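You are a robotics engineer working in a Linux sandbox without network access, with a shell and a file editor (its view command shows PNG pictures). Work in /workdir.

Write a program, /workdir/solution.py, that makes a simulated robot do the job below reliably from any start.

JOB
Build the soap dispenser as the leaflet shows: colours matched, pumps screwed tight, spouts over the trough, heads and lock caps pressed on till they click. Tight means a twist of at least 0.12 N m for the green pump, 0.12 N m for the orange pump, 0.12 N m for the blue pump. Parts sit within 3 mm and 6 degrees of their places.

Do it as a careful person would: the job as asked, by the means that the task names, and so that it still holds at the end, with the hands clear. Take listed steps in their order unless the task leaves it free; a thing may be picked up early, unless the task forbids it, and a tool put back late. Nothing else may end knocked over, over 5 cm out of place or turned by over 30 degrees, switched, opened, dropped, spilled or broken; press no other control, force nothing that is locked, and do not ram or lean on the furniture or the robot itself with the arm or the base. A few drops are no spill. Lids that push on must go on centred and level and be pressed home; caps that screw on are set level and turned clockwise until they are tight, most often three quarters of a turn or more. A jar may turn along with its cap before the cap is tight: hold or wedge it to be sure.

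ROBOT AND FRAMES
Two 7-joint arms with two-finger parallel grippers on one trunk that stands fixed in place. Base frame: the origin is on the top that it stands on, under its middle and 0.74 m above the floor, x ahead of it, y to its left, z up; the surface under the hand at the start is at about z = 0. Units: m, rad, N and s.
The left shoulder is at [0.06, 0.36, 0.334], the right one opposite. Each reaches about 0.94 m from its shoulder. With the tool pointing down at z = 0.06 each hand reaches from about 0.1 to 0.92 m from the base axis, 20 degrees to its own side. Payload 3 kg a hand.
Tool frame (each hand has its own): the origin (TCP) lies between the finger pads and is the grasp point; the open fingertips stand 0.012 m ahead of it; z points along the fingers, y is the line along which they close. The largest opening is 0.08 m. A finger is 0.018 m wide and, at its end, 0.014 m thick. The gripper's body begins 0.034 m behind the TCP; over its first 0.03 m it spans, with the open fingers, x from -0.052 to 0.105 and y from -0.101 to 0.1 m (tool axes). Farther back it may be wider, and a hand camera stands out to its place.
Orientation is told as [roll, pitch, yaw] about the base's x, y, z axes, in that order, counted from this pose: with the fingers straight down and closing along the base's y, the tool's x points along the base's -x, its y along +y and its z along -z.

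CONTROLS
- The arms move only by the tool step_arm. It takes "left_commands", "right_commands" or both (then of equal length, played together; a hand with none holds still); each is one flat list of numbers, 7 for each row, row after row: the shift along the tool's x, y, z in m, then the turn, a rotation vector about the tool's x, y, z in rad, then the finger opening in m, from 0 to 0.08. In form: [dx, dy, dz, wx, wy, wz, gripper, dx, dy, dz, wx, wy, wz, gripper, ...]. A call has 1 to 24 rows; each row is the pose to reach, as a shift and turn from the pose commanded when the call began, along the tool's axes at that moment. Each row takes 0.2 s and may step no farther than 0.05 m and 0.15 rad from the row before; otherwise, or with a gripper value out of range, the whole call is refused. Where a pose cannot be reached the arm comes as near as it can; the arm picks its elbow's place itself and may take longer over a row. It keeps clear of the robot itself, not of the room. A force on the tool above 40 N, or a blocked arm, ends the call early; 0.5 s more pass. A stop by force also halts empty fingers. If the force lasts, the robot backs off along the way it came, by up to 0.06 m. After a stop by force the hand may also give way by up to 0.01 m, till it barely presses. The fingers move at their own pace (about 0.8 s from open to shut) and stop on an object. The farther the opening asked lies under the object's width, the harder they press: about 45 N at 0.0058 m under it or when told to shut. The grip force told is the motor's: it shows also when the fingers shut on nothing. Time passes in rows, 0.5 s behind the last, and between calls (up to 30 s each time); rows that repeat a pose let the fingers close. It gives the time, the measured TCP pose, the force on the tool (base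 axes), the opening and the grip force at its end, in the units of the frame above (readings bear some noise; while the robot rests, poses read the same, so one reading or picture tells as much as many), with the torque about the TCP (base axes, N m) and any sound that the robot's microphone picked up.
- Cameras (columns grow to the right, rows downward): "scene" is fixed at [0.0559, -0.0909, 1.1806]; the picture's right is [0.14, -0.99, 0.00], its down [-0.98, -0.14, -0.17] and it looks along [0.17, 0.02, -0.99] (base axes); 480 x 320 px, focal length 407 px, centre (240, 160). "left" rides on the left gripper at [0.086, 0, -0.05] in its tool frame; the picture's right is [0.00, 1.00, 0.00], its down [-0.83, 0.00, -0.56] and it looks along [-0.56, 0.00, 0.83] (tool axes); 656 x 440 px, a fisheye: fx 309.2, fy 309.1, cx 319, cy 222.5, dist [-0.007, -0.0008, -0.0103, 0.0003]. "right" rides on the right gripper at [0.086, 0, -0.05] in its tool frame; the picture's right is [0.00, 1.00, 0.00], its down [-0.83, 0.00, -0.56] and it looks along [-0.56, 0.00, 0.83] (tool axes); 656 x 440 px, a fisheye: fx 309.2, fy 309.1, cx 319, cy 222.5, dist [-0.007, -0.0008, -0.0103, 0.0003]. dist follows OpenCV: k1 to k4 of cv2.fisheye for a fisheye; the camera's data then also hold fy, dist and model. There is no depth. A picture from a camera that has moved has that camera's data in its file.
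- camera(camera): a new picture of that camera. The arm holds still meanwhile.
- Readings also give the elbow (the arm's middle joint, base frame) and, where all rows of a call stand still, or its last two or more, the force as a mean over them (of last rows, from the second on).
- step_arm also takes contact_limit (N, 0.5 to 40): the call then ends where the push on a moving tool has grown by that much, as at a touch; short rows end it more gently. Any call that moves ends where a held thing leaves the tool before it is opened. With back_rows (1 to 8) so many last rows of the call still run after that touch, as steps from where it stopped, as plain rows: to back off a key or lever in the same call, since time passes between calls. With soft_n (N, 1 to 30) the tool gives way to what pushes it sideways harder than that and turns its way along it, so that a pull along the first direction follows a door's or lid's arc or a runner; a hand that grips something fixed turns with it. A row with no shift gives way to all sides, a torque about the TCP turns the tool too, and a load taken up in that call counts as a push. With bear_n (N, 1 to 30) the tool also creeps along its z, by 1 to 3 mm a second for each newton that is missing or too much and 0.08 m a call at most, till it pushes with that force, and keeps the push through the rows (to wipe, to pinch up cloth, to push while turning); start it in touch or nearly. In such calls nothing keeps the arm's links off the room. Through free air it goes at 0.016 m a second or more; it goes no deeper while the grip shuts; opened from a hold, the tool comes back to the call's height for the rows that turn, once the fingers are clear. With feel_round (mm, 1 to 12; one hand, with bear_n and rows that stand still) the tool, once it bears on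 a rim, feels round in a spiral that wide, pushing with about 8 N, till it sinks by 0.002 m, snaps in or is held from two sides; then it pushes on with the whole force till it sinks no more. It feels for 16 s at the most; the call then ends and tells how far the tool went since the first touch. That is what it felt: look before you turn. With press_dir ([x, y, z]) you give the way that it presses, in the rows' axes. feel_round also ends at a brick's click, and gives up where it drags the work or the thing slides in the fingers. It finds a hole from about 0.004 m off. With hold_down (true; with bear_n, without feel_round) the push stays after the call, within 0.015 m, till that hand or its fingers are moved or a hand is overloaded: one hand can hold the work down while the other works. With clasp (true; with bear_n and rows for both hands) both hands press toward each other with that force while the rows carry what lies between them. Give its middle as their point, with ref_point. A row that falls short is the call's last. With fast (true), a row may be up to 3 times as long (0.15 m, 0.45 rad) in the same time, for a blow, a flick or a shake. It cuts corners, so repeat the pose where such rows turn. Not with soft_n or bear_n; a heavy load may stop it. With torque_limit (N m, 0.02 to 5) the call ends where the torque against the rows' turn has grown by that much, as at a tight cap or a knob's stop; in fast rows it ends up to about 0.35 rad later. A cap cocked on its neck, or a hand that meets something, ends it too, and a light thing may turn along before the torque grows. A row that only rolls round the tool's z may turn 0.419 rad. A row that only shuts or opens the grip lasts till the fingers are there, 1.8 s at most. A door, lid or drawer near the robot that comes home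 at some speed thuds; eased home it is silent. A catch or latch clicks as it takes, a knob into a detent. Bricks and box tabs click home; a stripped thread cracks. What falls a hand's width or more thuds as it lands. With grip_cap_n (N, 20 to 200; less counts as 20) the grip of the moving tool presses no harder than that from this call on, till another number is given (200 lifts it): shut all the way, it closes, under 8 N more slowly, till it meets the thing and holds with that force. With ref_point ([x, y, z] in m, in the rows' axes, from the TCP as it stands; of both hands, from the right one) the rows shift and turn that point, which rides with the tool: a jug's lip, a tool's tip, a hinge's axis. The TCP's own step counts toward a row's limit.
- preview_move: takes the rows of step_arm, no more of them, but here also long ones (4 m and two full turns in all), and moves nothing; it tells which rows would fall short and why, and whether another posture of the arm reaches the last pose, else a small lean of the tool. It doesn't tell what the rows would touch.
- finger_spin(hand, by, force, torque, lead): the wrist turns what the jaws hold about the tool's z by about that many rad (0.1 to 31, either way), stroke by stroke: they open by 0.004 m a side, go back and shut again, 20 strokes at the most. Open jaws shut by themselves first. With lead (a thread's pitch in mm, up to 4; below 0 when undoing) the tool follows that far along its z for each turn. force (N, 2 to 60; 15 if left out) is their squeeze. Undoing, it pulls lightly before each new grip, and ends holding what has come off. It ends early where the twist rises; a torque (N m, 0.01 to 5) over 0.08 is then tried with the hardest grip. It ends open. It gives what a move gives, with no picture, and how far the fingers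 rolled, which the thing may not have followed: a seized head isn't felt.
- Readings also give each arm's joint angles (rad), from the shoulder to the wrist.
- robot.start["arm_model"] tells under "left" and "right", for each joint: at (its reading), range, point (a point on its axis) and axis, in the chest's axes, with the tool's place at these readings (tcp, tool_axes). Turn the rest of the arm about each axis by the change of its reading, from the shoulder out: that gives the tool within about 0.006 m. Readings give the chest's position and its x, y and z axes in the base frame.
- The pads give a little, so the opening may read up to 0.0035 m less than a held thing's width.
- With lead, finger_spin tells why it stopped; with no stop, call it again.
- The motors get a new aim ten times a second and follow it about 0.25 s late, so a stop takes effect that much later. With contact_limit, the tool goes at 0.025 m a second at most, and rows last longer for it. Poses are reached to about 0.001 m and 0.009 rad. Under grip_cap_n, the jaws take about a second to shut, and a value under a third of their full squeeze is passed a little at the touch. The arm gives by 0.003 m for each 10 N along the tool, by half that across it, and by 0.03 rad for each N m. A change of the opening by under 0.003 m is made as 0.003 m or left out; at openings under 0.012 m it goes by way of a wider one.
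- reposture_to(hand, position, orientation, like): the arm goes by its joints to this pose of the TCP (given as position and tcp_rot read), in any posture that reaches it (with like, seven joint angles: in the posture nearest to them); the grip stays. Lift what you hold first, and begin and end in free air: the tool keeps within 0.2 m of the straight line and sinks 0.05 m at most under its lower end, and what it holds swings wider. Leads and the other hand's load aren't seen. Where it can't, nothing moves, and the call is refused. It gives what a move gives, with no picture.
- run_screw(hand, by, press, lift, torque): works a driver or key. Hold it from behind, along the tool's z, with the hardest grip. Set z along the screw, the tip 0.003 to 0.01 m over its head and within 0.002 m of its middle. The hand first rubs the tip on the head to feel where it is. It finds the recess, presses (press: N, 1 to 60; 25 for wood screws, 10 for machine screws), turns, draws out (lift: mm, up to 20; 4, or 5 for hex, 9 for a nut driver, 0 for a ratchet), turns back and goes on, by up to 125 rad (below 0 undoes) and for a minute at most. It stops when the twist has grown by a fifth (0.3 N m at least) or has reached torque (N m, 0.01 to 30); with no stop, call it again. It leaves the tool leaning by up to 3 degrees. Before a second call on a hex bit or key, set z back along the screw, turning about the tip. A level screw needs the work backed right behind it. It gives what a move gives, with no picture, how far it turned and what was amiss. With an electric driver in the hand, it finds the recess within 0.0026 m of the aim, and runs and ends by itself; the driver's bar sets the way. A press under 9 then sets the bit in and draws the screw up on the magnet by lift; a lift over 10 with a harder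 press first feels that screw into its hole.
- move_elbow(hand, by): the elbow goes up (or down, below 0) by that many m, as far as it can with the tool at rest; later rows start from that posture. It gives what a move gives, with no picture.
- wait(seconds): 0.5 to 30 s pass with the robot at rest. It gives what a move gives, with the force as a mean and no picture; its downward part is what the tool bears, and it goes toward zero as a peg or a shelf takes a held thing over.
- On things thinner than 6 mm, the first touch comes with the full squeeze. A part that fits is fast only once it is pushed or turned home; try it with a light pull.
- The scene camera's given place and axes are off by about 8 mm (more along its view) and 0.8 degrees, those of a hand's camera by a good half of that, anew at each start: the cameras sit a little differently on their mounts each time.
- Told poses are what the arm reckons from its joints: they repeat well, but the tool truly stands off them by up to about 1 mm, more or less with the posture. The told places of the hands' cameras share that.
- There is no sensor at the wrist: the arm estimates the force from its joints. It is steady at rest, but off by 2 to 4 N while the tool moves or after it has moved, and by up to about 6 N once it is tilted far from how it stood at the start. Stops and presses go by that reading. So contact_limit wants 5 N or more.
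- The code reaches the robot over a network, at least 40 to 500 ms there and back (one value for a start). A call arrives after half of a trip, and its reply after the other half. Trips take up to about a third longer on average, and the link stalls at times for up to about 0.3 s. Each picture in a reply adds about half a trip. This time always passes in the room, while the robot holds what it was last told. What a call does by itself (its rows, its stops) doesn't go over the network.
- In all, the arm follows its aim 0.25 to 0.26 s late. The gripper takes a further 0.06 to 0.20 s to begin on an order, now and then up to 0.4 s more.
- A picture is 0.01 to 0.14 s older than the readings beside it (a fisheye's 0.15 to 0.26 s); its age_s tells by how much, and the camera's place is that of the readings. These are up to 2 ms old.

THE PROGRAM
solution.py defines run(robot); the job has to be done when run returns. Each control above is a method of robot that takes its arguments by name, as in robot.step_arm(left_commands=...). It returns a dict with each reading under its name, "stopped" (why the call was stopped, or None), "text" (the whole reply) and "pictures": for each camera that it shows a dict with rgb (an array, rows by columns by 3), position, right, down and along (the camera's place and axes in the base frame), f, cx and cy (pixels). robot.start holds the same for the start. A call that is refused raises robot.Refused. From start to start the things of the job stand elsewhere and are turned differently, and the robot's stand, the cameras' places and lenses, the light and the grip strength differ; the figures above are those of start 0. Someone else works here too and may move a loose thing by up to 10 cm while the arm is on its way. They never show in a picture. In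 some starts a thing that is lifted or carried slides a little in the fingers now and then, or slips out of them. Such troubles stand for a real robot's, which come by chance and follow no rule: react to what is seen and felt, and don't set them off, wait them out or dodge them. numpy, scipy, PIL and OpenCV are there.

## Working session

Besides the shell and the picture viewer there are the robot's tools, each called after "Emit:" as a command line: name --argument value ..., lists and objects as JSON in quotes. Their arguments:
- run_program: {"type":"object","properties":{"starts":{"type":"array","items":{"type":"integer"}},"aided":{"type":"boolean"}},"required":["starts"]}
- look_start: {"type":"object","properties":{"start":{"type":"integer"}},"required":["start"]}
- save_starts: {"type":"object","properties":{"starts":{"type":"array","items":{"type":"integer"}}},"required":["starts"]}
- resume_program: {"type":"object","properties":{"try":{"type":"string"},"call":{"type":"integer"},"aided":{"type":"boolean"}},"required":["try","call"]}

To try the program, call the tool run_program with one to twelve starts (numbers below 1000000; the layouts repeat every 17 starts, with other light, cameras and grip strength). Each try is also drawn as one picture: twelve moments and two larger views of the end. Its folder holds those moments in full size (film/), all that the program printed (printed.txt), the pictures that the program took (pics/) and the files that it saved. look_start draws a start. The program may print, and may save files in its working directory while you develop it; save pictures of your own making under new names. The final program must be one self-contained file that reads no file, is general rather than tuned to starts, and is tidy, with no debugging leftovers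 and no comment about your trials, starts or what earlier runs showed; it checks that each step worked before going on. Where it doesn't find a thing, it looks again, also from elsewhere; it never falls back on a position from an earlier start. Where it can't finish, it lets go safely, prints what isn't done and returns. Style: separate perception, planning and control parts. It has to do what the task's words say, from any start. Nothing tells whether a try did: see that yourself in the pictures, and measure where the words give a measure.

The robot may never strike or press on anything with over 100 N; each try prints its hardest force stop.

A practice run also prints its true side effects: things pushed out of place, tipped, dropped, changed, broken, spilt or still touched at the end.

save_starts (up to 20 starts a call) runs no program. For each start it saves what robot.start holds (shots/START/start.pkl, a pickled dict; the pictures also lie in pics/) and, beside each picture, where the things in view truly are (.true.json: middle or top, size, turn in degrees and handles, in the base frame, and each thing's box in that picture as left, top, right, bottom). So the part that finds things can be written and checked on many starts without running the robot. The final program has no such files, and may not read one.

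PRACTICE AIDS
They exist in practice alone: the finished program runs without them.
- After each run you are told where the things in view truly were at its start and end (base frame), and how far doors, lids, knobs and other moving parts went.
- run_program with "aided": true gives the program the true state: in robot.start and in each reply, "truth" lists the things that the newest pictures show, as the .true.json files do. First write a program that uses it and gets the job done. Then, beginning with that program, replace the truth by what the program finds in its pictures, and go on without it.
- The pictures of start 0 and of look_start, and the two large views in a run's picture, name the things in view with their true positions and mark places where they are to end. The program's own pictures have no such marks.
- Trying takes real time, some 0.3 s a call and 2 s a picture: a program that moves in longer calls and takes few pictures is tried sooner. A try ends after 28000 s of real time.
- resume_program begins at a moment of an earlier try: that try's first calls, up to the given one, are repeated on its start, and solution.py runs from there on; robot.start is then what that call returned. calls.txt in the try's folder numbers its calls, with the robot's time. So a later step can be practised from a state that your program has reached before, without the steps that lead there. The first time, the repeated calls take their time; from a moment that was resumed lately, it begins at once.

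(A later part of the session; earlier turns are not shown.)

View /workdir/runs/056_start150/film.png

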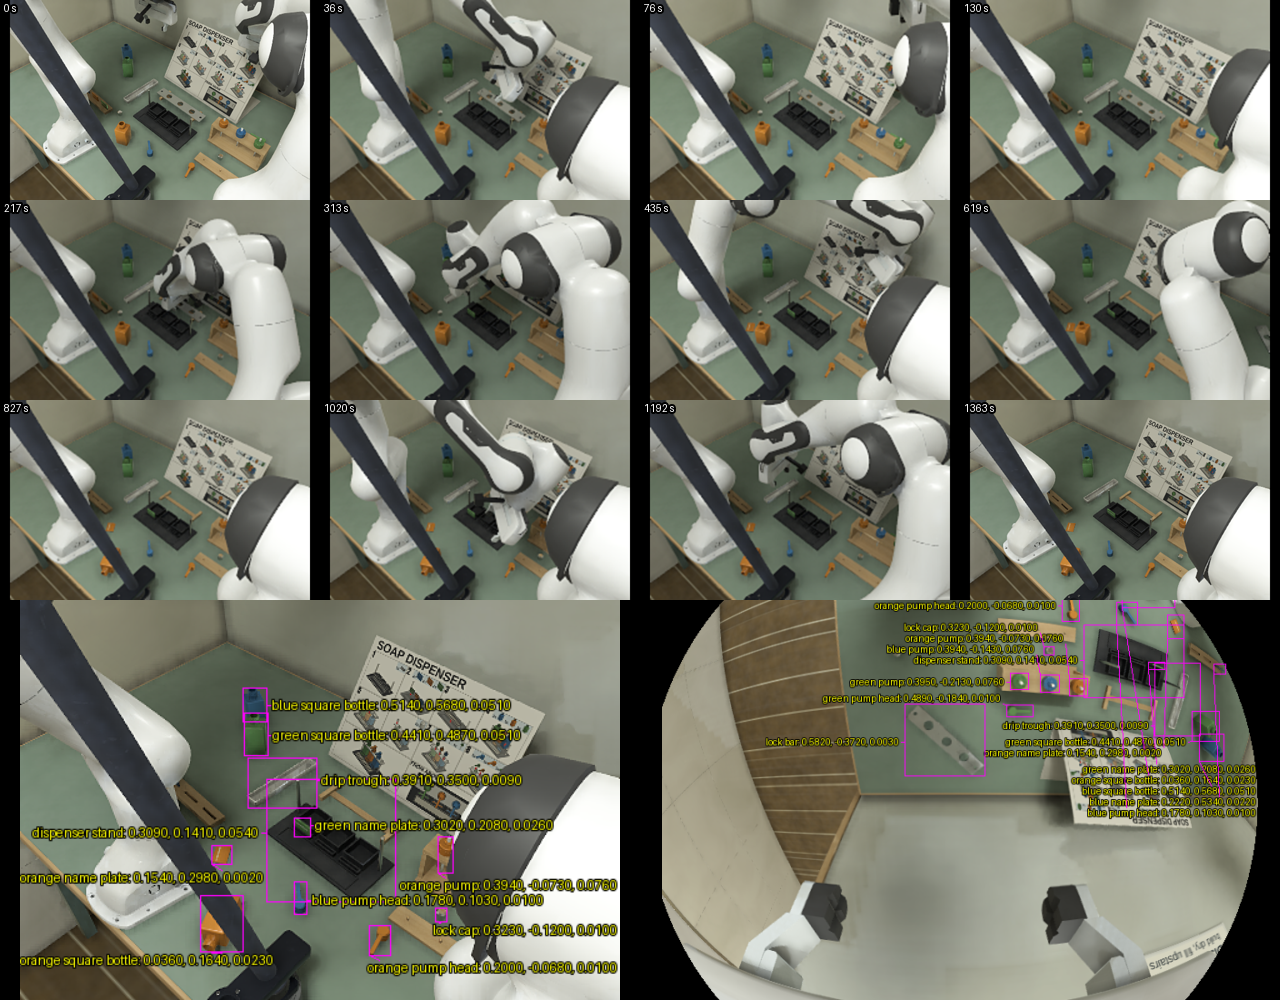

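View /workdir/runs/056_start153/film.png

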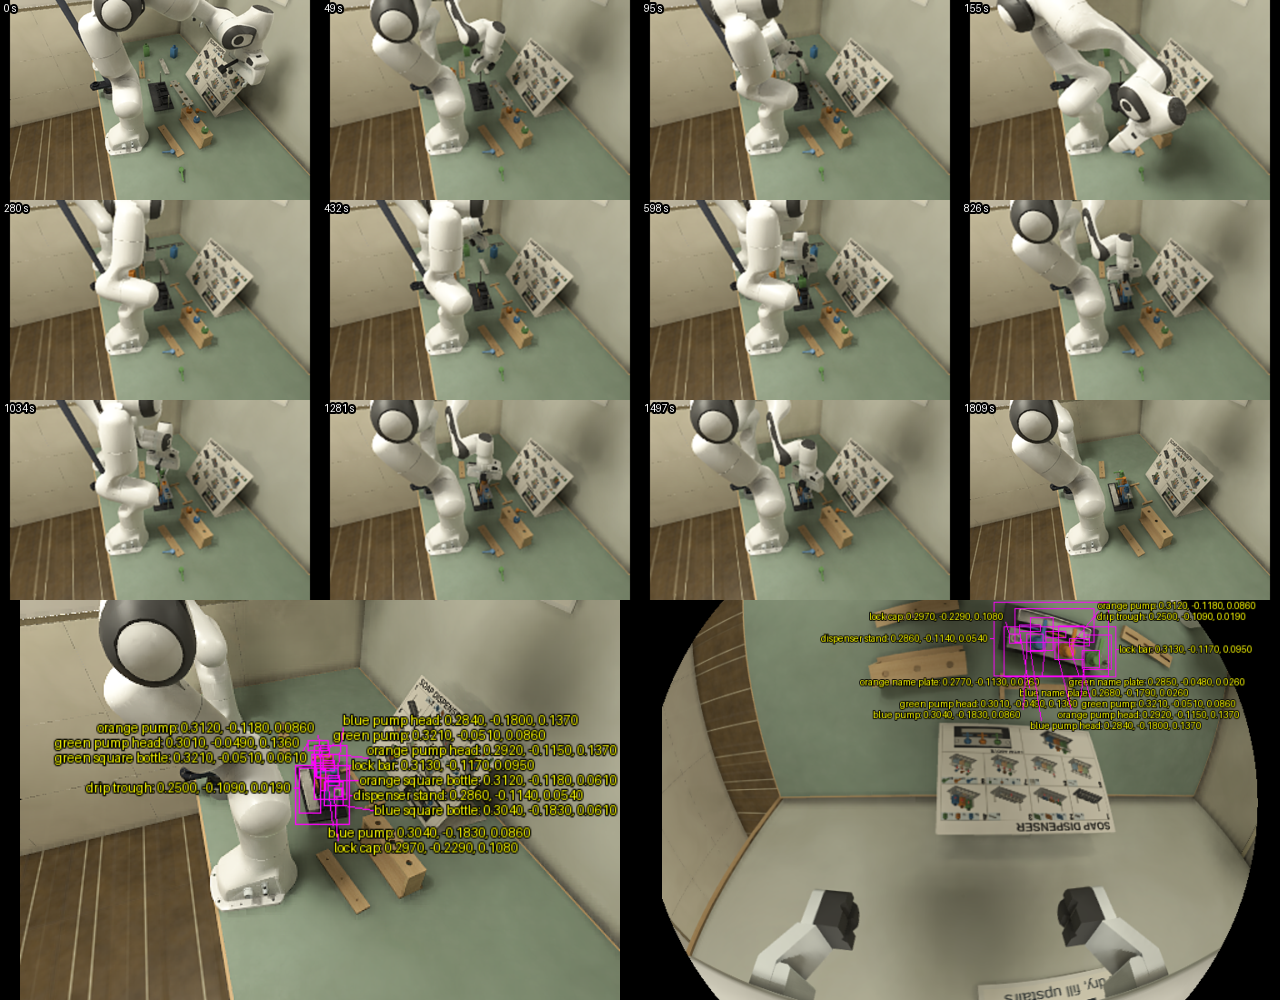

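```bash
cd /workdir; cmp solution.py runs/056_start155/solution.py && echo same; grep -n "open(\|pickle\|truth\|TODO\|start [0-9]" solution.py | grep -v "def open\|\.open\b" | head; grep -c "slipped" runs/056_*/printed.txt; grep -n "#" solution.py | grep -v "# ====" | cut -c1-150 | head -90
```

```text
same
runs/056_start142/printed.txt:1
runs/056_start143/printed.txt:2
runs/056_start144/printed.txt:0
runs/056_start146/printed.txt:0
runs/056_start147/printed.txt:1
runs/056_start148/printed.txt:4
runs/056_start149/printed.txt:0
runs/056_start150/printed.txt:2
runs/056_start151/printed.txt:0
runs/056_start152/printed.txt:0
runs/056_start153/printed.txt:0
runs/056_start155/printed.txt:0
26:# Geometry
306:# Arm kinematics
413:# The kit: shapes, grips and seats
446:    tool: np.ndarray    # the tool's pose in the part's frame
447:    width: float        # between the pads
449:    drag: float = 0.0   # the hand comes down that far to one side, and the closing fingers draw the part over
450:    slew: float = 0.0   # it comes down that much askew, and they turn the part square
507:    turns: int = 2              # it looks the same after this share of a full turn
509:    pinches: tuple = ()         # opposite faces: their axis, their distance, the box of the points midway (mm)
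510:    entry: float = 0.0          # how far it goes down into or over its seat
511:    proud: float = 0.0          # how far it stands over its seat before it is pressed or screwed home
512:    fall: float = 0.0           # how far over its seat it may be let go
513:    give: tuple = (0, 0, 3)     # how it may move between the fingers, as for spread
514:    lift: float = 0.004         # how far it has to rise to come free of where it is kept
515:    level: float = 0.0          # height in mm at which its outline from above is sought
516:    sure: float = 0.45          # support from which its fit is believed
517:    matte: bool = True          # its upward faces are brighter than its walls
518:    tint: str = "grey"          # of a thing without a colour of its own
519:    rests: tuple = (UPRIGHT,)   # ways in which it may rest, over a point of the table
520:    falls: tuple = ()           # more of them, after a fall
521:    lays: tuple = ()            # ways in which it may be laid down to be taken anew
522:    twins: tuple = (0.0,)       # turns after which its outline from above may be mistaken for itself
538:CLUTTER = 0.11      # height of the things that anybody may have moved
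563:RIGHTING = [*edge_grips(2.2, [57], z=24.5), *edge_grips(2.2, [-39], z=28.5)]     # they can stand a flat plate up
575:LOW_EDGE_GRIPS = grips(24, 44, [90], 2, tilts=np.radians([42, -42, 60, -60]))   # for a plate in front of a bottle
651:    askew: bool = False                         # it has fallen, and may lie any way
652:    handled: bool = False                       # it has been in a hand, or has fallen
653:    fast: bool = False                          # seen to sit well, pressed home or screwed tight
654:    awry: bool = False                          # seen to lean or to be swivelled in its seat
655:    turned: float = 0.0                         # how far it has been screwed on
656:    relays: int = 0                             # how often it has been set down on the way to its seat
657:    misses: int = 0                             # how often it was not made out where it then proved to be
658:    failed: set = field(default_factory=set)    # the hands and grips with which it could not be taken
736:        self.shaken = False     # something has fallen since the seated plates were last looked at
737:        self.clicked = False    # the part at hand has been heard to click home
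738:        self.pops = 0           # how many of the other parts have been heard to spring loose
774:# Perception: pictures and the fit of shapes to their edges
777:# Logarithms of red and of blue over green, counted from those of the table top.
825:        slit = max(opening, 0.0085)     # wide enough to see a thin load
973:    support: float   # share of the visible edge points that lie on an edge of the pictures
974:    count: int       # number of visible edge points
1133:# Perception: finding things on the table
1136:LIKELY = 0.38   # support from which a thing counts as being where it was thought to be
1532:# Perception: close looks while at work
1596:    if part.kind is not CAP:    # from close by, its top mirrors the dark hand
1656:# Planning: free space, postures, paths and transfers
1659:# Balls that cover the right arm: link, centre in the link's frame, radius (mm). The left arm is its mirror image.
1672:# The plates of the arms, and the foot and the pole of the scene camera.
1681:FINGER_GAP = 0.0008     # least room at work: for the fingers,
1682:PALM_GAP = 0.0025       # for the rest of the hand,
1683:LINK_GAP = 0.02         # and for the arm
1684:SELF_GAP = 0.0145       # between the parts of one arm
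1685:OTHER_GAP = 0.03        # between the two arms
1686:TRAVEL_GAP = 0.025      # room wanted round the hand and its load on the way
1689:ROLL = 0.02             # how far a part may settle after it is laid down
1692:DOWNWARD = 0.6          # pitch of the tool at which its camera looks straight down
1871:    held: np.ndarray        # the part's pose in the tool's frame
1872:    origin: np.ndarray      # where it was taken from
1882:    short: float = 0.0      # the part is let go that far over its place
2311:# Control: one hand's moves, grip and camera
2314:SWING = np.array([0.9] * 6 + [2.0])     # longest move of each joint in one call
2315:TOUCH = 8                               # force that counts as a touch
2339:        self.way_out = []       # poses that lead from the place of work into free air
2519:# The job: getting to know the room and the things
2522:# Grids of points over which the table is searched, one after another: their x, and their y from the stand's.
2617:# The job: building the dispenser
2622:LEAD = 0.0032 / (2 * math.pi)       # of a pump's thread, for each radian
2623:THREAD = 11.0                       # a pump is not expected to be tight before it has turned that far
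2624:LEAN = math.radians(2.2)            # a plate that seems to lean more may sink against the side of its slot
2625:SNAG = 0.012                        # a part that goes deep into its seat can snag no lower than that
2626:AWRY = math.radians(3)              # a seated part that leans or is swivelled more is turned back
2627:CLOSE = (0.2, 0.26, 0.33)           # distances for a close look
2628:TIGHT = 0.4                         # well over the twist that is asked, since its reading is coarse
2852:        entered = height() <= 0.6 * rim     # told before the hard press, under which the part may slide in the fingers
```

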